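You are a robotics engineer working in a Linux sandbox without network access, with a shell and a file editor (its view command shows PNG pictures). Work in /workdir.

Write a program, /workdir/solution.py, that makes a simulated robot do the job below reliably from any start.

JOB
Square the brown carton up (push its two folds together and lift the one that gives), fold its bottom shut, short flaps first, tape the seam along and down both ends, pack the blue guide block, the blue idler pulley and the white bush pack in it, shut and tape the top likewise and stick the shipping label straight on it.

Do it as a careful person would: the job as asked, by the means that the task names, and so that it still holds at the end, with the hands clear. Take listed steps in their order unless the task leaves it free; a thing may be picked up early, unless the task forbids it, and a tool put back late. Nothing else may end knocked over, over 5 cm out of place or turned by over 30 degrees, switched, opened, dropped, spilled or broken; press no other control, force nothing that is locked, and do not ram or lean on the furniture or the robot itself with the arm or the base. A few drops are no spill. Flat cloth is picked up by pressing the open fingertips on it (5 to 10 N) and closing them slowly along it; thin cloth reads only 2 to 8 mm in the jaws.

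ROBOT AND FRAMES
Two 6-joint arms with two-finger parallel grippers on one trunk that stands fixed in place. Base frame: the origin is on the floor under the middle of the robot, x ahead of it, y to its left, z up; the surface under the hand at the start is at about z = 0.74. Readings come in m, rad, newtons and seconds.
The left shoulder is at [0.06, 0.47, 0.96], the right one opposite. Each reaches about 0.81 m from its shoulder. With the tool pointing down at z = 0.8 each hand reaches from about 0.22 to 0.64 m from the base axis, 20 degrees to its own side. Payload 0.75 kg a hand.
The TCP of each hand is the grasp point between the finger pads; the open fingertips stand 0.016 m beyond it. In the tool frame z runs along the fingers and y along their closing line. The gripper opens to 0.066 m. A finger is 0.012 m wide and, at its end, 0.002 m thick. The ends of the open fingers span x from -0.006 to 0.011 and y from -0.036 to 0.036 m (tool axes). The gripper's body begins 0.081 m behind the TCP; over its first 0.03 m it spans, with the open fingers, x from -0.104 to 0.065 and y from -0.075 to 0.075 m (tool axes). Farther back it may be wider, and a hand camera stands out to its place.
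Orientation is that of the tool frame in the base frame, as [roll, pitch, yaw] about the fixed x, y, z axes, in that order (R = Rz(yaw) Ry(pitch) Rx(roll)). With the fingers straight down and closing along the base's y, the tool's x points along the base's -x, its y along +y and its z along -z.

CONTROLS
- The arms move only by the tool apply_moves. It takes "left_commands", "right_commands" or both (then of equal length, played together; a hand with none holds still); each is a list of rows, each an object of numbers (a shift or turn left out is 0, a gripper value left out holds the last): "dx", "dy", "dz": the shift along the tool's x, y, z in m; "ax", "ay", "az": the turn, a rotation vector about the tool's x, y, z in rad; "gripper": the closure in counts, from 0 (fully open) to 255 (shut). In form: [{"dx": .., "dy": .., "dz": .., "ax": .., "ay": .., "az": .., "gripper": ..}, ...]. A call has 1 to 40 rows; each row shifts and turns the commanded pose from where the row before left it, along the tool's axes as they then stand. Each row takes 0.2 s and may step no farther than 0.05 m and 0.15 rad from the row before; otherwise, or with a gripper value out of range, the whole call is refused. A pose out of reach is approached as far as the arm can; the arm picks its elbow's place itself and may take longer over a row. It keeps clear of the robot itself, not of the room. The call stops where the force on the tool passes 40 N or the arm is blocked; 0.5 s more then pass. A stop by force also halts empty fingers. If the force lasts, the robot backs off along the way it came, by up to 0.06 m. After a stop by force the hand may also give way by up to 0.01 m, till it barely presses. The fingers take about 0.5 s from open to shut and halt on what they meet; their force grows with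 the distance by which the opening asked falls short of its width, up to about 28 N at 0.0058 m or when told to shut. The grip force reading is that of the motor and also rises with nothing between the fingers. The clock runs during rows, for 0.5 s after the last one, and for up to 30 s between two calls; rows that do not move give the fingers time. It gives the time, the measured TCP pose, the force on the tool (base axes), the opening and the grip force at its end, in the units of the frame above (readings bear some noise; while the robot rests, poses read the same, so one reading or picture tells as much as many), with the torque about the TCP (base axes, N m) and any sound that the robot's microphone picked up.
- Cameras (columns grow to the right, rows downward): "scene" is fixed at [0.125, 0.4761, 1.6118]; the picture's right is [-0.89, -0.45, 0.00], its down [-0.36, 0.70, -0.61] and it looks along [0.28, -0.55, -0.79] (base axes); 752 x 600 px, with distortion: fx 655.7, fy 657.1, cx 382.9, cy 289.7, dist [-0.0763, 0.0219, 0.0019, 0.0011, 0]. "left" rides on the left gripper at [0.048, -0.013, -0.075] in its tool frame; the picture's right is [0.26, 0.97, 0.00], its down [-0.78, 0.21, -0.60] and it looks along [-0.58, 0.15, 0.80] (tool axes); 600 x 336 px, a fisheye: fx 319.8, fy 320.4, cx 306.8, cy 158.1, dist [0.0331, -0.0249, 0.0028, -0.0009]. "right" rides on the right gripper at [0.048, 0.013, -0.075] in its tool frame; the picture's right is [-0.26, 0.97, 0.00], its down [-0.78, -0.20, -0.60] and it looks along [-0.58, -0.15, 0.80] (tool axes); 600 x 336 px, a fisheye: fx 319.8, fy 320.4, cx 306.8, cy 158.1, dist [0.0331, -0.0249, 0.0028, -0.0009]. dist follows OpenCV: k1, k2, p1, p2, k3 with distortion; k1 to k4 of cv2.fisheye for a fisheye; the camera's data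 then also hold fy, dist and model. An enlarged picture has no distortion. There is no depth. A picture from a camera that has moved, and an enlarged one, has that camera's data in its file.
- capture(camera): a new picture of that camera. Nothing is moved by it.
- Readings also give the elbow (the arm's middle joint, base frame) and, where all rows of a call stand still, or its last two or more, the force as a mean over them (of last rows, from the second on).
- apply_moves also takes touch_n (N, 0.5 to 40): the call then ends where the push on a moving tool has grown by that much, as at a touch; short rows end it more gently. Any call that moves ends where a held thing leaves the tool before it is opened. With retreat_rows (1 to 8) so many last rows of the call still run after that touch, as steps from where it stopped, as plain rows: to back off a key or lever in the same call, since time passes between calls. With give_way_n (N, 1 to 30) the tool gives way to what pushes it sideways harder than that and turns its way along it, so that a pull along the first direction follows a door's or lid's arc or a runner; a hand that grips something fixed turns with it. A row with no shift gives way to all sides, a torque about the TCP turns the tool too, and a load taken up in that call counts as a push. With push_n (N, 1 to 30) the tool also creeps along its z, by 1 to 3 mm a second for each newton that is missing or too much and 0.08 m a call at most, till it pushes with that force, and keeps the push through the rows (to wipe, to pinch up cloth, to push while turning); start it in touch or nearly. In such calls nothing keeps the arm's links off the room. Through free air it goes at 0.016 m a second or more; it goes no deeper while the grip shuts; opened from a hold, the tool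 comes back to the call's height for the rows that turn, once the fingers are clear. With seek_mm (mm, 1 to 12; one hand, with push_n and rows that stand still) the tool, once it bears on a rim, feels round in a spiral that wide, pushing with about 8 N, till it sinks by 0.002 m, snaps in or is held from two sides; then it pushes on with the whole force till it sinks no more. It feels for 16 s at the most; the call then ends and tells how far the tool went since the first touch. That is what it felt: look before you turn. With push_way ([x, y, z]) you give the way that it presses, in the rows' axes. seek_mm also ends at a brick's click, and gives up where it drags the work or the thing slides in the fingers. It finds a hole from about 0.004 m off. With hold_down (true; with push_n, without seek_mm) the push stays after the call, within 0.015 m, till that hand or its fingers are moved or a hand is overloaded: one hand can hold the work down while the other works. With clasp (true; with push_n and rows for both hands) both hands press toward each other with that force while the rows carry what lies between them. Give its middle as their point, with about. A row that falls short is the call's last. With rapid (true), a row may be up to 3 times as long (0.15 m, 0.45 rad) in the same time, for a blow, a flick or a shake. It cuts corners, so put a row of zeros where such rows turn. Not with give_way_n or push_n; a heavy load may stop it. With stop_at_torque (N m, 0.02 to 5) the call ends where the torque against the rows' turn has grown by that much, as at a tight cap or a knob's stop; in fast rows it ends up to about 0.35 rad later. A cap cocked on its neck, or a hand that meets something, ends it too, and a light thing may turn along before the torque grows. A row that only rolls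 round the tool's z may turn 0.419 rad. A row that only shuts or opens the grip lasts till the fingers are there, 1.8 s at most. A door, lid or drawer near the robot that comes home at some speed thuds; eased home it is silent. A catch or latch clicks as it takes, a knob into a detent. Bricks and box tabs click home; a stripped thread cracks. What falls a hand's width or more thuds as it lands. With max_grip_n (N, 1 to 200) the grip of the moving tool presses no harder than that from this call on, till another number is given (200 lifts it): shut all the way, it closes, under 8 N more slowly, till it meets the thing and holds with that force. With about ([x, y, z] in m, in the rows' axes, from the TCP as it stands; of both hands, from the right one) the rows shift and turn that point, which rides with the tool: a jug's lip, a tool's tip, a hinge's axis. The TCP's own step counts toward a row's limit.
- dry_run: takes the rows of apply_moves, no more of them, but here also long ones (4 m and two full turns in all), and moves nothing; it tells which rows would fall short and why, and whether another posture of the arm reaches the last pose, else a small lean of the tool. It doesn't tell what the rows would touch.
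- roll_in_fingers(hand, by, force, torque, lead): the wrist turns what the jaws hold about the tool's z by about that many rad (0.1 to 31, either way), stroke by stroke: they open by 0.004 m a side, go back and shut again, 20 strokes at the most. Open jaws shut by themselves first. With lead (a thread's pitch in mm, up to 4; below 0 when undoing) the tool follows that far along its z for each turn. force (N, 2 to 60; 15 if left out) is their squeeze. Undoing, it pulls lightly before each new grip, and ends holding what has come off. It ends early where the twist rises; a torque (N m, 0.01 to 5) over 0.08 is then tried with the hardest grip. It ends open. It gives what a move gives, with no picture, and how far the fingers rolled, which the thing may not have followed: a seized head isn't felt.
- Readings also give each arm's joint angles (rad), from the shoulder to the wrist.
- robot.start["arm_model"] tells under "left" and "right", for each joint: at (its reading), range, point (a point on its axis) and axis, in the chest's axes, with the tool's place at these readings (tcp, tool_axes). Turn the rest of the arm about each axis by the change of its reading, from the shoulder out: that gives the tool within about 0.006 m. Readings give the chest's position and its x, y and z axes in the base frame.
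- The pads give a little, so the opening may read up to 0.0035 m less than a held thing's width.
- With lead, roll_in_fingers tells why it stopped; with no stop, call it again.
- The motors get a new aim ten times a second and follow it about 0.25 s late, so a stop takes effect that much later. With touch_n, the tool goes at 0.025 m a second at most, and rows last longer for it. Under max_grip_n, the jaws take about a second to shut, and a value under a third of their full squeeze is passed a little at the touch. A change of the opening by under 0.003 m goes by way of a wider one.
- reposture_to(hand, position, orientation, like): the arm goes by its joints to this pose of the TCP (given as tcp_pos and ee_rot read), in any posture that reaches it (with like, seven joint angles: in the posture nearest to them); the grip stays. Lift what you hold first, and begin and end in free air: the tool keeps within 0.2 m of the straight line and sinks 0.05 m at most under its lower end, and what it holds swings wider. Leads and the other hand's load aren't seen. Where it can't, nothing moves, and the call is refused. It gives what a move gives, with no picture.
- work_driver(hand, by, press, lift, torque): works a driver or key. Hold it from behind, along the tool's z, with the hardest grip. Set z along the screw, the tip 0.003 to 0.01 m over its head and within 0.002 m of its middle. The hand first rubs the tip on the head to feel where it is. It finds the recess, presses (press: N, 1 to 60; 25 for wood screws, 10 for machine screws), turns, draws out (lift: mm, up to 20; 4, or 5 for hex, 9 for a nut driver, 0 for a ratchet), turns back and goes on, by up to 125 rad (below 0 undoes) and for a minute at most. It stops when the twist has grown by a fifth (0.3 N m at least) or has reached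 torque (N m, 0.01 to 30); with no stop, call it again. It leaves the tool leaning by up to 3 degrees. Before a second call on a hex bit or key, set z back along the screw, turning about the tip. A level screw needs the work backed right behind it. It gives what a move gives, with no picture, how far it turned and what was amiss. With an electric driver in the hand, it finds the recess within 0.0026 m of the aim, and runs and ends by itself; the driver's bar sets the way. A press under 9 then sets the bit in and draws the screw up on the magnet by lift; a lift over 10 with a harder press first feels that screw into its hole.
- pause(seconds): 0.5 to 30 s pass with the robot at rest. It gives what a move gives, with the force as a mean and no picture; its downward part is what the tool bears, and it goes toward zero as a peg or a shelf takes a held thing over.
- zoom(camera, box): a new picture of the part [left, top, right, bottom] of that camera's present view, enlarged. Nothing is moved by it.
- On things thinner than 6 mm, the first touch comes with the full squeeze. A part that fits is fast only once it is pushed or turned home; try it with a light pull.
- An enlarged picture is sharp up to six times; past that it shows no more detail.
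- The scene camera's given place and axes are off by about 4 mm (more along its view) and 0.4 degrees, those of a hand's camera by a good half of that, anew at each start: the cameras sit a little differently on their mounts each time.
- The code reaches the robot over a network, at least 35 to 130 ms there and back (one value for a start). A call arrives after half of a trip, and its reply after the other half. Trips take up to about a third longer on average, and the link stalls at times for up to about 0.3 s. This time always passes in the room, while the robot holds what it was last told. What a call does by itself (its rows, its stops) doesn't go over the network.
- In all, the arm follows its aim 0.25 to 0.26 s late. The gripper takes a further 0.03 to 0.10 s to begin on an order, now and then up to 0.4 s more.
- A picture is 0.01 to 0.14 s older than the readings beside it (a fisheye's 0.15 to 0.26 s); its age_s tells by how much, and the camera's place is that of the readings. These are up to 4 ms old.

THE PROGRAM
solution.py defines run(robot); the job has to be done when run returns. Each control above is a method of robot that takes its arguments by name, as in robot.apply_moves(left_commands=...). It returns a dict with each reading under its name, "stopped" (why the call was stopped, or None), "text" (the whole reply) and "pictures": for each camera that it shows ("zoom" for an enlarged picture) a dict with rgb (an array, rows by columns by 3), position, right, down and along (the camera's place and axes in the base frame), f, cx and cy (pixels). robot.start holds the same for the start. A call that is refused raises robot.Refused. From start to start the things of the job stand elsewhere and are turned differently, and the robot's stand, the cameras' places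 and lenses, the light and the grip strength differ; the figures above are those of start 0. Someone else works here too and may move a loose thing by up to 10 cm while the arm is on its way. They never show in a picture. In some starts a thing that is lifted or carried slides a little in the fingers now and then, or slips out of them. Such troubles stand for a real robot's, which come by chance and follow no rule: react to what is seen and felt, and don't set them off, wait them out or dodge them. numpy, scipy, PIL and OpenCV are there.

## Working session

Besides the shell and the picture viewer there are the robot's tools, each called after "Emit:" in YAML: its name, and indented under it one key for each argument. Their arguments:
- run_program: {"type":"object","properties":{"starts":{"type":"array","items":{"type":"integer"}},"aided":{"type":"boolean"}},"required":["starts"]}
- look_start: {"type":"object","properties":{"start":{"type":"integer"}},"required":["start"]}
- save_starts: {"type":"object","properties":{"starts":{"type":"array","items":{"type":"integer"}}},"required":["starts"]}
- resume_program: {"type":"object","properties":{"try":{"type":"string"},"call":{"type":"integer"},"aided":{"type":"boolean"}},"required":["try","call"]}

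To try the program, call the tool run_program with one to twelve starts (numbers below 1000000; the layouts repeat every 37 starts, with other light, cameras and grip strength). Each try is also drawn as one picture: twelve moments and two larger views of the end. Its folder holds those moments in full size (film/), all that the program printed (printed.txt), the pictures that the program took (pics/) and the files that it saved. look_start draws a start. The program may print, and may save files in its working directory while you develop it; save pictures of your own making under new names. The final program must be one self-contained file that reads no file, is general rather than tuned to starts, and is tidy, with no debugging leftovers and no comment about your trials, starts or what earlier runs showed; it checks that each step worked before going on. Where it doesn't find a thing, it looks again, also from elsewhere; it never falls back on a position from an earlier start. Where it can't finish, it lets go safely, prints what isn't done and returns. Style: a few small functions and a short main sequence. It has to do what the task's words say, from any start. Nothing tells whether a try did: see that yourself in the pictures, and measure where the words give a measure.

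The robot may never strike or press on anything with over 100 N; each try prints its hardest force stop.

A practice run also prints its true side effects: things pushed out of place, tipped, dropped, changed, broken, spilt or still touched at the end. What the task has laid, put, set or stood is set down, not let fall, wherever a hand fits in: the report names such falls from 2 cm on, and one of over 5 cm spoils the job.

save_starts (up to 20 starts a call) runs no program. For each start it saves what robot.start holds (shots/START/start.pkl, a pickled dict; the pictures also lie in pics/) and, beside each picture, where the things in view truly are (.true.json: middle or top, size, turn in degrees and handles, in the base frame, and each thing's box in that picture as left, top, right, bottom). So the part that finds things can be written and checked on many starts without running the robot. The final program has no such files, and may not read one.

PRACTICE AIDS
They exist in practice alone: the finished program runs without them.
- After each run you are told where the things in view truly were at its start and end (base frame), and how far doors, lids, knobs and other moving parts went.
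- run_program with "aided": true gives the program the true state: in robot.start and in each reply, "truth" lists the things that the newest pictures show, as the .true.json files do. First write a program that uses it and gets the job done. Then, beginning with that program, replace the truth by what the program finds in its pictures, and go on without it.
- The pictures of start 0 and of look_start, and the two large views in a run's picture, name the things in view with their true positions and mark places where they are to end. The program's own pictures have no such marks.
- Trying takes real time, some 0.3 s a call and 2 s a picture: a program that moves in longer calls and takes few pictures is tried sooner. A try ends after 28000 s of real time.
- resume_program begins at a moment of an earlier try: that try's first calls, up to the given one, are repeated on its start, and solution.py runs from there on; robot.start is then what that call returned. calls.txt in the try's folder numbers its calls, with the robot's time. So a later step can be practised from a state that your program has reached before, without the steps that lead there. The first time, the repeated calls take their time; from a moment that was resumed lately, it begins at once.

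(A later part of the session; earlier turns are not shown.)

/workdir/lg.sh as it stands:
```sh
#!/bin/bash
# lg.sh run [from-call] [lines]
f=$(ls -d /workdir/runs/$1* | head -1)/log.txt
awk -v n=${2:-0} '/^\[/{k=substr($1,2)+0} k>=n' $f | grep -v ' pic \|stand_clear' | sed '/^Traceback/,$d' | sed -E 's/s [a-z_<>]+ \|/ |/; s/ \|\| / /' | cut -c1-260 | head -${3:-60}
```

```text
truly, at the start (base frame, m): blue guide block middle [0.423, -0.068, 0.754], turned -90.0 degrees; brown carton inside top [0.439, -0.262, 0.828], turned -101.0 degrees; blue idler pulley middle [0.286, -0.126, 0.753], turned -55.0 degrees; white bush pack middle [0.298, 0.075, 0.755], turned -11.0 degrees; shipping label middle [0.504, 0.071, 0.815], turned -92.0 degrees; label feeder middle [0.53, 0.07, 0.777], turned -92.0 degrees; brown carton back bottom flap middle [0.359, -0.419, 0.752], turned to 0.0 degrees (shut 90.0, open 0.0); brown carton front bottom flap middle [0.391, -0.252, 0.742], turned to 0.0 degrees (shut 90.0, open 0.0); brown carton left bottom flap middle [0.402, -0.218, 0.749], turned to 0.0 degrees (shut 90.0, open 0.0); brown carton right bottom flap middle [0.356, -0.454, 0.745], turned to -0.0 degrees (shut 90.0, open 0.0); brown carton back wall middle [0.451, -0.437, 0.752], turned to 178.0 degrees (shut 90.0, open 0.0); brown carton left wall middle [0.49, -0.236, 0.749], turned to 2.0 degrees (shut 90.0, open 0.0); brown carton right wall middle [0.444, -0.472, 0.745], turned to 2.0 degrees (shut 90.0, open 0.0); brown carton back top flap middle [0.543, -0.455, 0.752], turned to 0.0 degrees (shut 90.0, open 0.0); brown carton front top flap middle [0.575, -0.288, 0.742], turned to 0.0 degrees (shut 90.0, open 0.0); brown carton left top flap middle [0.578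, -0.253, 0.749], turned to 0.0 degrees (shut 90.0, open 0.0)
truly, at the end (base frame, m): brown carton middle [0.467, -0.104, 0.792], turned -52.0 degrees; shipping label middle [0.431, -0.131, 0.845], turned -142.0 degrees; red tape gun middle [0.378, -0.686, 0.769], turned 36.0 degrees
truly, parts that move: brown carton back bottom flap turns from 90 (shut) to 0 (open) degrees: 0 at the start, 0 to 90.5 on the way, 90 at the end; brown carton front bottom flap turns from 90 (shut) to 0 (open) degrees: 0 at the start, 0 to 90.4 on the way, 90 at the end; brown carton left bottom flap turns from 90 (shut) to 0 (open) degrees: 0 at the start, 0 to 149.5 on the way, 89.7 at the end; brown carton right bottom flap turns from 90 (shut) to 0 (open) degrees: -0 at the start, -0 to 158.4 on the way, 89.7 at the end; brown carton back wall turns from 90 (shut) to 0 (open) degrees: 178 at the start, 45 to 178 on the way, 91.2 at the end; brown carton left wall turns from 90 (shut) to 0 (open) degrees: 2 at the start, 2 to 135 on the way, 88.8 at the end; brown carton right wall turns from 90 (shut) to 0 (open) degrees: 2 at the start, 2 to 135 on the way, 88.8 at the end; brown carton back top flap turns from 90 (shut) to 0 (open) degrees: 0 at the start, -4 to 90.3 on the way, 90.1 at the end
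  ! call 166 raise_fold<square_up stopped in row 13 (right hand): the force on the tool passed its limit at 40 N {}
DONE 1384s call 551 C? 400,-159,792 y38 up90 p0 w89

start 134: the program ran to its end; ended at 1250 s after 504 calls; force stops 0; side effects: none; picture: runs/114_start134/film.png
truly, at the start (base frame, m): brown carton middle [0.42, -0.115, 0.742], turned -90.0 degrees; blue guide block middle [0.313, 0.138, 0.754], turned 2.0 degrees; brown carton inside top [0.375, -0.115, 0.828], turned -90.0 degrees; blue idler pulley middle [0.474, 0.243, 0.753], turned 91.0 degrees; white bush pack middle [0.432, 0.102, 0.755], turned 138.0 degrees; shipping label middle [0.535, 0.12, 0.815], turned -90.0 degrees; brown carton left bottom flap middle [0.33, -0.08, 0.749], turned to 0.0 degrees (shut 90.0, open 0.0); brown carton front bottom flap middle [0.326, -0.115, 0.742], turned to 0.0 degrees (shut 90.0, open 0.0); brown carton left wall middle [0.42, -0.08, 0.749], turned to 2.0 degrees (shut 90.0, open 0.0); brown carton back bottom flap middle [0.326, -0.285, 0.752], turned to 0.0 degrees (shut 90.0, open 0.0); brown carton left top flap middle [0.51, -0.08, 0.749], turned to 0.0 degrees (shut 90.0, open 0.0); brown carton front top flap middle [0.514, -0.115, 0.742], turned to 0.0 degrees (shut 90.0, open 0.0); brown carton back wall middle [0.42, -0.285, 0.752], turned to 178.0 degrees (shut 90.0, open 0.0); brown carton right bottom flap middle [0.33, -0.32, 0.745], turned to -0.0 degrees (shut 90.0, open 0.0); brown carton right wall middle [0.42, -0.32, 0.745], turned to 2.0 degrees (shut 90.0, open 0.0); brown carton back top flap middle [0.514, -0.285, 0.752], turned to 0.0 degrees (shut 90.0, open 0.0)
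truly, at the end (base frame, m): brown carton middle [0.461, -0.105, 0.792], turned -51.0 degrees; shipping label middle [0.424, -0.134, 0.845], turned -142.0 degrees; red tape gun middle [0.435, -0.535, 0.769], turned 9.0 degrees; brown carton right top flap middle [0.443, -0.223, 0.839], turned to 90.0 degrees (shut 90.0, open 0.0); brown carton right wall middle [0.47, -0.256, 0.792], turned to 88.8 degrees (shut 90.0, open 0.0); brown carton back top flap middle [0.361, -0.189, 0.843], turned to 90.1 degrees (shut 90.0, open 0.0); brown carton back wall middle [0.327, -0.216, 0.792], turned to 91.2 degrees (shut 90.0, open 0.0); brown carton front top flap middle [0.427, -0.132, 0.843], turned to 90.3 degrees (shut 90.0, open 0.0); brown carton left top flap middle [0.345, -0.099, 0.838], turned to 91.0 degrees (shut 90.0, open 0.0)
truly, parts that move: brown carton left bottom flap turns from 90 (shut) to 0 (open) degrees: 0 at the start, 0 to 150.1 on the way, 89.7 at the end; brown carton front bottom flap turns from 90 (shut) to 0 (open) degrees: 0 at the start, 0 to 90.3 on the way, 90 at the end; brown carton left wall turns from 90 (shut) to 0 (open) degrees: 2 at the start, 2 to 135 on the way, 88.8 at the end; brown carton back bottom flap turns from 90 (shut) to 0 (open) degrees: 0 at the start, 0 to 90.4 on the way, 90 at the end; brown carton left top flap turns from 90 (shut) to 0 (open) degrees: 0 at the start, 0 to 149.6 on the way, 91 at the end; brown carton front top flap turns from 90 (shut) to 0 (open) degrees: 0 at the start, -0.4 to 90.3 on the way, 90.3 at the end; brown carton back wall turns from 90 (shut) to 0 (open) degrees: 178 at the start, 45 to 178 on the way, 91.2 at the end; brown carton right bottom flap turns from 90 (shut) to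 0 (open) degrees: -0 at the start, -0 to 154.4 on the way, 89.7 at the end
DONE 1250s call 504 C 394,-161,792 y39 up90 p0 w89 bt90 ft90 lt91 rt90

start 135: the program ran to its end; ended at 1284 s after 534 calls; force stops 0; side effects: none; picture: runs/114_start135/film.png
truly, at the start (base frame, m): brown carton middle [0.42, -0.065, 0.742], turned -90.0 degrees; blue guide block middle [0.425, 0.102, 0.754], turned -81.0 degrees; brown carton inside top [0.375, -0.065, 0.828], turned -90.0 degrees; blue idler pulley middle [0.292, 0.272, 0.753], turned 116.0 degrees; white bush pack middle [0.423, 0.201, 0.755], turned 147.0 degrees; shipping label middle [0.535, 0.17, 0.815], turned -90.0 degrees; label feeder middle [0.561, 0.17, 0.777], turned -90.0 degrees; brown carton left bottom flap middle [0.33, -0.03, 0.749], turned to 0.0 degrees (shut 90.0, open 0.0); brown carton front bottom flap middle [0.326, -0.065, 0.742], turned to 0.0 degrees (shut 90.0, open 0.0); brown carton left wall middle [0.42, -0.03, 0.749], turned to 2.0 degrees (shut 90.0, open 0.0); brown carton back bottom flap middle [0.326, -0.235, 0.752], turned to 0.0 degrees (shut 90.0, open 0.0); brown carton back wall middle [0.42, -0.235, 0.752], turned to 178.0 degrees (shut 90.0, open 0.0); brown carton left top flap middle [0.51, -0.03, 0.749], turned to 0.0 degrees (shut 90.0, open 0.0); brown carton front top flap middle [0.514, -0.065, 0.742], turned to 0.0 degrees (shut 90.0, open 0.0); brown carton right bottom flap middle [0.33, -0.27, 0.745], turned to -0.0 degrees (shut 90.0, open 0.0); brown carton right wall middle [0.42, -0.27, 0.745], turned to 2.0 degrees (shut 90.0, open 0.0)
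truly, at the end (base frame, m): brown carton middle [0.458, -0.111, 0.792], turned -52.0 degrees; shipping label middle [0.42, -0.14, 0.845], turned -142.0 degrees; red tape gun middle [0.437, -0.482, 0.769], turned 9.0 degrees; brown carton right top flap middle [0.438, -0.228, 0.839], turned to 90.0 degrees (shut 90.0, open 0.0); brown carton right wall middle [0.465, -0.262, 0.792], turned to 88.8 degrees (shut 90.0, open 0.0); brown carton back top flap middle [0.357, -0.194, 0.843], turned to 90.0 degrees (shut 90.0, open 0.0); brown carton back wall middle [0.323, -0.221, 0.792], turned to 91.2 degrees (shut 90.0, open 0.0); brown carton front top flap middle [0.424, -0.138, 0.843], turned to 90.3 degrees (shut 90.0, open 0.0); brown carton left top flap middle [0.343, -0.103, 0.838], turned to 91.9 degrees (shut 90.0, open 0.0); brown carton left wall middle [0.315, -0.07, 0.792], turned to 88.8 degrees (shut 90.0, open 0.0)
truly, parts that move: brown carton left bottom flap turns from 90 (shut) to 0 (open) degrees: 0 at the start, 0 to 150.6 on the way, 89.8 at the end; brown carton front bottom flap turns from 90 (shut) to 0 (open) degrees: 0 at the start, 0 to 90.3 on the way, 90 at the end; brown carton left wall turns from 90 (shut) to 0 (open) degrees: 2 at the start, 2 to 135 on the way, 88.8 at the end; brown carton back bottom flap turns from 90 (shut) to 0 (open) degrees: 0 at the start, 0 to 90.5 on the way, 90 at the end; brown carton back wall turns from 90 (shut) to 0 (open) degrees: 178 at the start, 45 to 178 on the way, 91.2 at the end; brown carton left top flap turns from 90 (shut) to 0 (open) degrees: 0 at the start, 0 to 150.7 on the way, 91.9 at the end; brown carton front top flap turns from 90 (shut) to 0 (open) degrees: 0 at the start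, -0.7 to 90.4 on the way, 90.3 at the end; brown carton right bottom flap turns from 90 (shut) to 0 (open) degrees: -0 at the start, -0 to 158.1 on the way, 89.7 at the end
DONE 1284s call 534 C 390,-166,792 y38 up90 p0 w89 bt90 ft90 lt91 rt90

start 136: the program ran to its end; ended at 1245 s after 518 calls; force stops 0; side effects: none; picture: runs/114_start136/film.png
truly, at the start (base frame, m): brown carton middle [0.332, -0.137, 0.742], turned -73.0 degrees; blue guide block middle [0.444, 0.079, 0.754], turned -110.0 degrees; brown carton inside top [0.289, -0.15, 0.828], turned -73.0 degrees; blue idler pulley middle [0.309, 0.186, 0.753], turned 127.0 degrees; white bush pack middle [0.29, 0.067, 0.755], turned 4.0 degrees; shipping label middle [0.597, 0.09, 0.815], turned -57.0 degrees; brown carton left wall middle [0.322, -0.103, 0.749], turned to 2.0 degrees (shut 90.0, open 0.0); brown carton left bottom flap middle [0.236, -0.129, 0.749], turned to 0.0 degrees (shut 90.0, open 0.0); brown carton front bottom flap middle [0.242, -0.164, 0.742], turned to 0.0 degrees (shut 90.0, open 0.0); brown carton left top flap middle [0.408, -0.077, 0.749], turned to 0.0 degrees (shut 90.0, open 0.0); brown carton front top flap middle [0.422, -0.11, 0.742], turned to 0.0 degrees (shut 90.0, open 0.0); brown carton back wall middle [0.38, -0.3, 0.752], turned to 178.0 degrees (shut 90.0, open 0.0); brown carton back bottom flap middle [0.291, -0.327, 0.752], turned to 0.0 degrees (shut 90.0, open 0.0); brown carton back top flap middle [0.47, -0.273, 0.752], turned to 0.0 degrees (shut 90.0, open 0.0); brown carton right wall middle [0.391, -0.333, 0.745], turned to 2.0 degrees (shut 90.0, open 0.0); brown carton right bottom flap middle [0.304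, -0.359, 0.745], turned to -0.0 degrees (shut 90.0, open 0.0)
truly, at the end (base frame, m): brown carton middle [0.46, -0.111, 0.792], turned -52.0 degrees; shipping label middle [0.426, -0.144, 0.845], turned -142.0 degrees; red tape gun middle [0.448, -0.579, 0.769], turned -10.0 degrees; brown carton right wall middle [0.466, -0.262, 0.792], turned to 88.8 degrees (shut 90.0, open 0.0); brown carton right top flap middle [0.439, -0.229, 0.839], turned to 90.0 degrees (shut 90.0, open 0.0); brown carton back top flap middle [0.358, -0.194, 0.843], turned to 90.0 degrees (shut 90.0, open 0.0); brown carton back wall middle [0.324, -0.22, 0.792], turned to 91.2 degrees (shut 90.0, open 0.0); brown carton front top flap middle [0.425, -0.138, 0.843], turned to 90.3 degrees (shut 90.0, open 0.0)
truly, parts that move: brown carton left wall turns from 90 (shut) to 0 (open) degrees: 2 at the start, 2 to 135 on the way, 88.8 at the end; brown carton left bottom flap turns from 90 (shut) to 0 (open) degrees: 0 at the start, 0 to 149.8 on the way, 89.8 at the end; brown carton front bottom flap turns from 90 (shut) to 0 (open) degrees: 0 at the start, 0 to 90.3 on the way, 90 at the end; brown carton left top flap turns from 90 (shut) to 0 (open) degrees: 0 at the start, 0 to 150.6 on the way, 91.6 at the end; brown carton front top flap turns from 90 (shut) to 0 (open) degrees: 0 at the start, -0.3 to 90.4 on the way, 90.3 at the end; brown carton back wall turns from 90 (shut) to 0 (open) degrees: 178 at the start, 45 to 178 on the way, 91.2 at the end; brown carton back bottom flap turns from 90 (shut) to 0 (open) degrees: 0 at the start, 0 to 90.4 on the way, 90 at the end; brown carton back top flap turns from 90 (shut) to 0 (open) degrees: 0 at the start, -0.8 to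 90.3 on the way, 90 at the end
DONE 1245s call 518 C 392,-165,792 y38 up90 p0 w89 bt90 ft90 rt90

start 137: the program ran to its end; ended at 1239 s after 493 calls; force stops 0; side effects: none; picture: runs/114_start137/film.png
truly, at the start (base frame, m): brown carton middle [0.425, -0.132, 0.742], turned -90.0 degrees; blue guide block middle [0.312, 0.103, 0.754], turned 66.0 degrees; brown carton inside top [0.38, -0.132, 0.828], turned -90.0 degrees; blue idler pulley middle [0.301, 0.265, 0.753], turned -43.0 degrees; white bush pack middle [0.437, 0.225, 0.755], turned -148.0 degrees; shipping label middle [0.569, 0.08, 0.815], turned -77.0 degrees; brown carton left bottom flap middle [0.335, -0.097, 0.749], turned to 0.0 degrees (shut 90.0, open 0.0); brown carton front bottom flap middle [0.331, -0.132, 0.742], turned to 0.0 degrees (shut 90.0, open 0.0); brown carton left wall middle [0.425, -0.096, 0.749], turned to 2.0 degrees (shut 90.0, open 0.0); label feeder middle [0.594, 0.086, 0.777], turned -77.0 degrees; brown carton back bottom flap middle [0.331, -0.302, 0.752], turned to 0.0 degrees (shut 90.0, open 0.0); brown carton left top flap middle [0.515, -0.096, 0.749], turned to 0.0 degrees (shut 90.0, open 0.0); brown carton right bottom flap middle [0.335, -0.337, 0.745], turned to -0.0 degrees (shut 90.0, open 0.0); brown carton back wall middle [0.425, -0.301, 0.752], turned to 178.0 degrees (shut 90.0, open 0.0); brown carton front top flap middle [0.519, -0.131, 0.742], turned to 0.0 degrees (shut 90.0, open 0.0); brown carton right wall middle [0.425, -0.337, 0.745], turned to 2.0 degrees (shut 90.0, open 0.0)
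truly, at the end (base frame, m): brown carton middle [0.471, -0.103, 0.792], turned -52.0 degrees; shipping label middle [0.44, -0.134, 0.845], turned -142.0 degrees; red tape gun middle [0.47, -0.579, 0.769], turned -8.0 degrees; brown carton right wall middle [0.477, -0.254, 0.792], turned to 88.8 degrees (shut 90.0, open 0.0); brown carton right top flap middle [0.45, -0.22, 0.839], turned to 90.3 degrees (shut 90.0, open 0.0); brown carton back top flap middle [0.369, -0.185, 0.843], turned to 90.1 degrees (shut 90.0, open 0.0); brown carton back wall middle [0.335, -0.211, 0.792], turned to 91.2 degrees (shut 90.0, open 0.0); brown carton front top flap middle [0.437, -0.129, 0.843], turned to 90.3 degrees (shut 90.0, open 0.0)
truly, parts that move: brown carton left bottom flap turns from 90 (shut) to 0 (open) degrees: 0 at the start, 0 to 150.1 on the way, 89.8 at the end; brown carton front bottom flap turns from 90 (shut) to 0 (open) degrees: 0 at the start, 0 to 90.3 on the way, 90 at the end; brown carton left wall turns from 90 (shut) to 0 (open) degrees: 2 at the start, 2 to 135 on the way, 88.8 at the end; brown carton back bottom flap turns from 90 (shut) to 0 (open) degrees: 0 at the start, 0 to 90.5 on the way, 90 at the end; brown carton left top flap turns from 90 (shut) to 0 (open) degrees: 0 at the start, 0 to 150.8 on the way, 91.9 at the end; brown carton right bottom flap turns from 90 (shut) to 0 (open) degrees: -0 at the start, -0 to 158.2 on the way, 89.7 at the end; brown carton back wall turns from 90 (shut) to 0 (open) degrees: 178 at the start, 45 to 178 on the way, 91.2 at the end; brown carton front top flap turns from 90 (shut) to 0 (open) degrees: 0 at the start, -1.5 to 90.4 on the way, 90.3 at the end
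DONE 1239s call 493 C 403,-157,792 y37 up90 p0 w89 bt90 ft90 rt90

start 138: the program ran to its end; ended at 1290 s after 505 calls; force stops 0; side effects: none; picture: runs/114_start138/film.png
truly, at the start (base frame, m): brown carton middle [0.484, -0.131, 0.742], turned -94.0 degrees; blue guide block middle [0.373, 0.081, 0.754], turned -128.0 degrees; brown carton inside top [0.44, -0.128, 0.828], turned -94.0 degrees; blue idler pulley middle [0.542, 0.209, 0.753], turned -167.0 degrees; white bush pack middle [0.432, 0.253, 0.755], turned 55.0 degrees; shipping label middle [0.543, 0.094, 0.815], turned -111.0 degrees; brown carton left bottom flap middle [0.397, -0.089, 0.749], turned to 0.0 degrees (shut 90.0, open 0.0); brown carton front bottom flap middle [0.391, -0.124, 0.742], turned to 0.0 degrees (shut 90.0, open 0.0); brown carton left wall middle [0.487, -0.096, 0.749], turned to 2.0 degrees (shut 90.0, open 0.0); brown carton back bottom flap middle [0.378, -0.293, 0.752], turned to 0.0 degrees (shut 90.0, open 0.0); brown carton right bottom flap middle [0.379, -0.329, 0.745], turned to -0.0 degrees (shut 90.0, open 0.0); label feeder middle [0.567, 0.085, 0.777], turned -111.0 degrees; brown carton back wall middle [0.471, -0.301, 0.752], turned to 178.0 degrees (shut 90.0, open 0.0); brown carton left top flap middle [0.577, -0.103, 0.749], turned to 0.0 degrees (shut 90.0, open 0.0); brown carton front top flap middle [0.578, -0.138, 0.742], turned to 0.0 degrees (shut 90.0, open 0.0); brown carton right wall middle [0.468, -0.336, 0.745], turned to 2.0 degrees (shut 90.0, open 0.0)
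truly, at the end (base frame, m): brown carton middle [0.448, -0.099, 0.792], turned -49.0 degrees; shipping label middle [0.418, -0.126, 0.845], turned -140.0 degrees; red tape gun middle [0.491, -0.563, 0.769], turned 4.0 degrees; brown carton right wall middle [0.462, -0.249, 0.792], turned to 89.2 degrees (shut 90.0, open 0.0); brown carton right top flap middle [0.434, -0.217, 0.836], turned to 94.7 degrees (shut 90.0, open 0.0); brown carton back top flap middle [0.35, -0.186, 0.843], turned to 90.0 degrees (shut 90.0, open 0.0); brown carton back wall middle [0.317, -0.214, 0.792], turned to 90.8 degrees (shut 90.0, open 0.0); brown carton front top flap middle [0.415, -0.127, 0.843], turned to 90.3 degrees (shut 90.0, open 0.0)
truly, parts that move: brown carton left bottom flap turns from 90 (shut) to 0 (open) degrees: 0 at the start, 0 to 150.7 on the way, 89.7 at the end; brown carton front bottom flap turns from 90 (shut) to 0 (open) degrees: 0 at the start, 0 to 90.4 on the way, 90 at the end; brown carton left wall turns from 90 (shut) to 0 (open) degrees: 2 at the start, 2 to 134.2 on the way, 89.2 at the end; brown carton back bottom flap turns from 90 (shut) to 0 (open) degrees: 0 at the start, 0 to 90.5 on the way, 90 at the end; brown carton right bottom flap turns from 90 (shut) to 0 (open) degrees: -0 at the start, -0 to 156.4 on the way, 89.7 at the end; brown carton back wall turns from 90 (shut) to 0 (open) degrees: 178 at the start, 45.8 to 178 on the way, 90.8 at the end; brown carton left top flap turns from 90 (shut) to 0 (open) degrees: 0 at the start, 0 to 135.3 on the way, 90 at the end; brown carton front top flap turns from 90 (shut) to 0 (open) degrees: 0 at the start, -0.5 to 90.3 on the way, 90.3 at the end
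DONE 1290s call 505 C 383,-156,792 y41 up90 p0 w89 bt90 ft90 rt94

start 139: the program ran to its end; ended at 1390 s after 560 calls; force stops 0; side effects: none; picture: runs/114_start139/film.png
truly, at the start (base frame, m): brown carton middle [0.47, -0.065, 0.742], turned -90.0 degrees; blue guide block middle [0.462, 0.149, 0.754], turned -105.0 degrees; brown carton inside top [0.425, -0.065, 0.828], turned -90.0 degrees; blue idler pulley middle [0.32, 0.203, 0.753], turned 163.0 degrees; white bush pack middle [0.494, 0.301, 0.755], turned -134.0 degrees; shipping label middle [0.585, 0.17, 0.815], turned -90.0 degrees; brown carton front bottom flap middle [0.376, -0.065, 0.742], turned to 0.0 degrees (shut 90.0, open 0.0); brown carton left bottom flap middle [0.38, -0.03, 0.749], turned to 0.0 degrees (shut 90.0, open 0.0); label feeder middle [0.611, 0.17, 0.777], turned -90.0 degrees; brown carton back bottom flap middle [0.376, -0.235, 0.752], turned to 0.0 degrees (shut 90.0, open 0.0); brown carton left wall middle [0.47, -0.03, 0.749], turned to 2.0 degrees (shut 90.0, open 0.0); brown carton right bottom flap middle [0.38, -0.27, 0.745], turned to -0.0 degrees (shut 90.0, open 0.0); brown carton back wall middle [0.47, -0.235, 0.752], turned to 178.0 degrees (shut 90.0, open 0.0); brown carton right wall middle [0.47, -0.27, 0.745], turned to 2.0 degrees (shut 90.0, open 0.0); brown carton left top flap middle [0.56, -0.03, 0.749], turned to 0.0 degrees (shut 90.0, open 0.0); brown carton front top flap middle [0.564, -0.065, 0.742], turned to 0.0 degrees (shut 90.0, open 0.0)
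truly, at the end (base frame, m): brown carton middle [0.467, -0.113, 0.792], turned -53.0 degrees; shipping label middle [0.428, -0.141, 0.845], turned -143.0 degrees; red tape gun middle [0.485, -0.485, 0.769], turned 9.0 degrees; brown carton right top flap middle [0.445, -0.229, 0.839], turned to 90.3 degrees (shut 90.0, open 0.0); brown carton right wall middle [0.471, -0.263, 0.792], turned to 89.5 degrees (shut 90.0, open 0.0); brown carton back top flap middle [0.364, -0.193, 0.843], turned to 90.1 degrees (shut 90.0, open 0.0); brown carton back wall middle [0.329, -0.219, 0.792], turned to 90.5 degrees (shut 90.0, open 0.0); brown carton front top flap middle [0.432, -0.139, 0.843], turned to 90.3 degrees (shut 90.0, open 0.0); brown carton left top flap middle [0.351, -0.103, 0.838], turned to 92.1 degrees (shut 90.0, open 0.0); brown carton left wall middle [0.324, -0.069, 0.792], turned to 89.5 degrees (shut 90.0, open 0.0)
truly, parts that move: brown carton front bottom flap turns from 90 (shut) to 0 (open) degrees: 0 at the start, 0 to 90.5 on the way, 90 at the end; brown carton left bottom flap turns from 90 (shut) to 0 (open) degrees: 0 at the start, 0 to 150.9 on the way, 89.7 at the end; brown carton back bottom flap turns from 90 (shut) to 0 (open) degrees: 0 at the start, 0 to 90.6 on the way, 90 at the end; brown carton left wall turns from 90 (shut) to 0 (open) degrees: 2 at the start, 2 to 135 on the way, 89.5 at the end; brown carton right bottom flap turns from 90 (shut) to 0 (open) degrees: -0 at the start, -0 to 156.1 on the way, 89.7 at the end; brown carton back wall turns from 90 (shut) to 0 (open) degrees: 178 at the start, 45 to 178 on the way, 90.5 at the end; brown carton right wall turns from 90 (shut) to 0 (open) degrees: 2 at the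 start, 2 to 135 on the way, 89.5 at the end; brown carton left top flap turns from 90 (shut) to 0 (open) degrees: 0 at the start, 0 to 151.1 on the way, 92.1 at the end
  ! call 217 lay_gun<put_gun stopped in row 29 (right hand): the held thing left the tool {'heard': 'thud'}
  ! call 457 lay_gun<put_gun stopped in row 8 (right hand): the held thing left the tool {'heard': 'thud'}
DONE 1390s call 560 C 398,-166,792 y37 up90 p0 w90 bt90 ft90 lt92 rt90

start 140: the program ran to its end; ended at 1254 s after 535 calls; force stops 0; side effects: none; picture: runs/114_start140/film.png
truly, at the start (base frame, m): brown carton middle [0.402, -0.255, 0.742], turned -61.0 degrees; blue guide block middle [0.496, 0.026, 0.754], turned -53.0 degrees; brown carton inside top [0.363, -0.276, 0.828], turned -61.0 degrees; blue idler pulley middle [0.406, 0.129, 0.753], turned -1.0 degrees; white bush pack middle [0.51, 0.188, 0.755], turned -49.0 degrees; shipping label middle [0.656, -0.092, 0.815], turned -85.0 degrees; brown carton left wall middle [0.385, -0.224, 0.749], turned to 2.0 degrees (shut 90.0, open 0.0); brown carton left bottom flap middle [0.306, -0.267, 0.749], turned to 0.0 degrees (shut 90.0, open 0.0); brown carton front bottom flap middle [0.32, -0.3, 0.742], turned to 0.0 degrees (shut 90.0, open 0.0); brown carton left top flap middle [0.464, -0.181, 0.749], turned to 0.0 degrees (shut 90.0, open 0.0); brown carton front top flap middle [0.485, -0.21, 0.742], turned to 0.0 degrees (shut 90.0, open 0.0); brown carton back wall middle [0.484, -0.404, 0.752], turned to 178.0 degrees (shut 90.0, open 0.0); brown carton back bottom flap middle [0.401, -0.449, 0.752], turned to 0.0 degrees (shut 90.0, open 0.0); brown carton back top flap middle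 [0.566, -0.359, 0.752], turned to 0.0 degrees (shut 90.0, open 0.0); label feeder middle [0.682, -0.089, 0.777], turned -85.0 degrees; red tape gun middle [0.532, -0.61, 0.769], turned 26.0 degrees
truly, at the end (base frame, m): brown carton middle [0.432, -0.138, 0.792], turned -54.0 degrees; shipping label middle [0.394, -0.164, 0.845], turned 37.0 degrees; red tape gun middle [0.533, -0.61, 0.769], turned 26.0 degrees; brown carton right wall middle [0.434, -0.289, 0.792], turned to 88.8 degrees (shut 90.0, open 0.0); brown carton right top flap middle [0.408, -0.255, 0.839], turned to 90.0 degrees (shut 90.0, open 0.0); brown carton back top flap middle [0.328, -0.217, 0.843], turned to 90.0 degrees (shut 90.0, open 0.0); brown carton back wall middle [0.293, -0.243, 0.792], turned to 91.2 degrees (shut 90.0, open 0.0); brown carton front top flap middle [0.397, -0.163, 0.843], turned to 90.3 degrees (shut 90.0, open 0.0)
truly, parts that move: brown carton left wall turns from 90 (shut) to 0 (open) degrees: 2 at the start, 2 to 135 on the way, 88.8 at the end; brown carton left bottom flap turns from 90 (shut) to 0 (open) degrees: 0 at the start, 0 to 150.5 on the way, 89.7 at the end; brown carton front bottom flap turns from 90 (shut) to 0 (open) degrees: 0 at the start, 0 to 90.3 on the way, 90 at the end; brown carton left top flap turns from 90 (shut) to 0 (open) degrees: 0 at the start, 0 to 150.7 on the way, 91.8 at the end; brown carton front top flap turns from 90 (shut) to 0 (open) degrees: 0 at the start, 0 to 90.4 on the way, 90.3 at the end; brown carton back wall turns from 90 (shut) to 0 (open) degrees: 178 at the start, 45 to 178 on the way, 91.2 at the end; brown carton back bottom flap turns from 90 (shut) to 0 (open) degrees: 0 at the start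, 0 to 90.4 on the way, 90 at the end; brown carton back top flap turns from 90 (shut) to 0 (open) degrees: 0 at the start, -1 to 90.3 on the way, 90 at the end
DONE 1254s call 535 C 362,-190,792 y36 up90 p0 w89 bt90 ft90 rt90

start 141: the program ran to its end; ended at 1264 s after 511 calls; force stops 0; side effects: none; picture: runs/114_start141/film.png
truly, at the start (base frame, m): brown carton middle [0.423, -0.138, 0.742], turned -106.0 degrees; blue guide block middle [0.348, 0.309, 0.754], turned 80.0 degrees; brown carton inside top [0.38, -0.126, 0.828], turned -106.0 degrees; blue idler pulley middle [0.406, 0.065, 0.753], turned 160.0 degrees; white bush pack middle [0.43, 0.149, 0.755], turned 168.0 degrees; shipping label middle [0.584, 0.081, 0.815], turned -99.0 degrees; brown carton back wall middle [0.375, -0.302, 0.752], turned to 178.0 degrees (shut 90.0, open 0.0); brown carton back bottom flap middle [0.285, -0.275, 0.752], turned to 0.0 degrees (shut 90.0, open 0.0); brown carton front bottom flap middle [0.333, -0.112, 0.742], turned to 0.0 degrees (shut 90.0, open 0.0); brown carton left wall middle [0.433, -0.105, 0.749], turned to 2.0 degrees (shut 90.0, open 0.0); brown carton left bottom flap middle [0.347, -0.079, 0.749], turned to 0.0 degrees (shut 90.0, open 0.0); brown carton right wall middle [0.365, -0.335, 0.745], turned to 2.0 degrees (shut 90.0, open 0.0); brown carton right bottom flap middle [0.279, -0.31, 0.745], turned to -0.0 degrees (shut 90.0, open 0.0); brown carton back top flap middle [0.465, -0.328, 0.752], turned to 0.0 degrees (shut 90.0, open 0.0); brown carton front top flap middle [0.513, -0.165, 0.742], turned to 0.0 degrees (shut 90.0, open 0.0); brown carton left top flap middle [0.519, -0.13, 0.749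], turned to 0.0 degrees (shut 90.0, open 0.0)
truly, at the end (base frame, m): brown carton middle [0.464, -0.104, 0.792], turned -52.0 degrees; shipping label middle [0.431, -0.132, 0.845], turned -141.0 degrees; red tape gun middle [0.539, -0.52, 0.769], turned 26.0 degrees; brown carton right wall middle [0.473, -0.255, 0.792], turned to 88.8 degrees (shut 90.0, open 0.0); brown carton right top flap middle [0.446, -0.221, 0.839], turned to 90.0 degrees (shut 90.0, open 0.0); brown carton back top flap middle [0.364, -0.188, 0.843], turned to 90.1 degrees (shut 90.0, open 0.0); brown carton back wall middle [0.33, -0.215, 0.792], turned to 91.2 degrees (shut 90.0, open 0.0); brown carton front top flap middle [0.431, -0.131, 0.843], turned to 90.3 degrees (shut 90.0, open 0.0); brown carton left top flap middle [0.349, -0.097, 0.838], turned to 91.9 degrees (shut 90.0, open 0.0)
truly, parts that move: brown carton back wall turns from 90 (shut) to 0 (open) degrees: 178 at the start, 45 to 178 on the way, 91.2 at the end; brown carton back bottom flap turns from 90 (shut) to 0 (open) degrees: 0 at the start, 0 to 90.5 on the way, 90 at the end; brown carton front bottom flap turns from 90 (shut) to 0 (open) degrees: 0 at the start, 0 to 90.4 on the way, 90 at the end; brown carton left wall turns from 90 (shut) to 0 (open) degrees: 2 at the start, 2 to 135 on the way, 88.8 at the end; brown carton left bottom flap turns from 90 (shut) to 0 (open) degrees: 0 at the start, 0 to 151 on the way, 89.7 at the end; brown carton right wall turns from 90 (shut) to 0 (open) degrees: 2 at the start, 2 to 135 on the way, 88.8 at the end; brown carton right bottom flap turns from 90 (shut) to 0 (open) degrees: -0 at the start, -0 to 157.9 on the way, 89.7 at the end; brown carton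 back top flap turns from 90 (shut) to 0 (open) degrees: 0 at the start, -0.7 to 90.3 on the way, 90.1 at the end
DONE 1264s call 511 C 397,-160,792 y38 up90 p0 w89 bt90 ft90 lt91 rt90
```

```bash
cd /workdir; python3 tmp/ends.py 114 | tail -14; ./lg.sh 114_start133 158 22; grep -n "=====" runs/114_start138/log.txt | tail -6; grep -n "tape gun" runs/114_start133/log.txt | head -4
```

```text
    see carton11/0 372,-225 y2.0 m0.97 ERR -4,-2 y0.5
[163] 313 | l 483,82,1063 e 119,91,222 f -2,3,1 o0 | r 377,-448,841 e -3,0,-3 f -0,1,2 o11 C 376,-224,747 y2 up-0 p-0 w2
    FLIP left reposture<<genexpr>
[165] 318 | l 365,-12,841 e 0,-4,0 f -2,2,1 o0 C 376,-224,747 y2 up-0 p0 w2
  ! call 166 raise_fold<square_up stopped in row 13 (right hand): the force on the tool passed its limit at 40 N {}
[166] 321 | l 364,-9,740 e 0,0,0 f 0,1,2 o0 | r 384,-441,747 e 0,0,0 f 1,-0,1 o11 C 376,-216,747 y2 up0 p0 w2
[167] 323 | l 364,-10,843 e -0,-1,2 f 1,-1,-2 o0 | r 381,-450,846 e 1,-2,1 f -0,-1,-3 o11 C 376,-216,747 y2 up-0 p0 w2
    FLIP left reposture<<genexpr>
[173] 340 | l 240,95,959 e 3,3,-4 f -2,2,-2 o66 C 376,-216,747 y2 up-0 p-0 w2
    see carton8/0 372,-216 y1.5 m0.91 ERR -4,0 y-0.2
    see carton8/0 372,-226 y1.5 m0.91 ERR -4,-10 y-0.2
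    see carton60/0 366,-263 y-0.5 m0.63 ERR -10,-47 y-2.2
    see carton60/0 363,-146 y-0.5 m0.45 ERR -12,71 y-2.2
    see carton111/0 361,-328 y-2.0 m0.40 ERR -15,-111 y-3.7
    see carton149/0 312,-351 y-18.0 m0.39 ERR -64,-135 y-19.7
    see carton166/0 321,-379 y-8.5 m0.44 ERR -55,-163 y-10.2
    see carton171/0 316,-392 y-10.0 m0.41 ERR -60,-175 y-11.7
    see carton172/0 343,-393 y-1.5 m0.34 ERR -33,-177 y-3.2
    see carton11/0 372,-218 y2.0 m0.96 ERR -4,-2 y0.3
[181] 355 | l 564,203,1057 e 199,204,216 f -3,2,1 o0 | r 381,-441,840 e 1,-0,-6 f -2,1,1 o11 C 376,-216,747 y2 up-0 p-0 w2
    FLIP left reposture<<genexpr>
[183] 360 | l 366,-5,843 e 2,-3,2 f -2,2,0 o0 C 376,-216,747 y2 up-0 p0 w2
337:===== 11 pack the bush pack
371:===== 12 fold the short top flaps
401:===== 13 fold the long top flaps
441:===== 14 tape the top
494:===== 15 stick the label on
528:===== 16 put the tape gun back
55:    see tape gun53/0 414,-659 y27.5 m0.42 ERR 9,4 y-0.5
58:    see tape gun53/0 403,-665 y166.5 m0.49 ERR -2,-2 y-41.5
59:    see tape gun48/180 404,-663 y126.5 m0.36 ERR -1,-1 y-81.5
60:    see tape gun111/90 388,-665 y177.5 m0.40 ERR -17,-2 y-30.5
```

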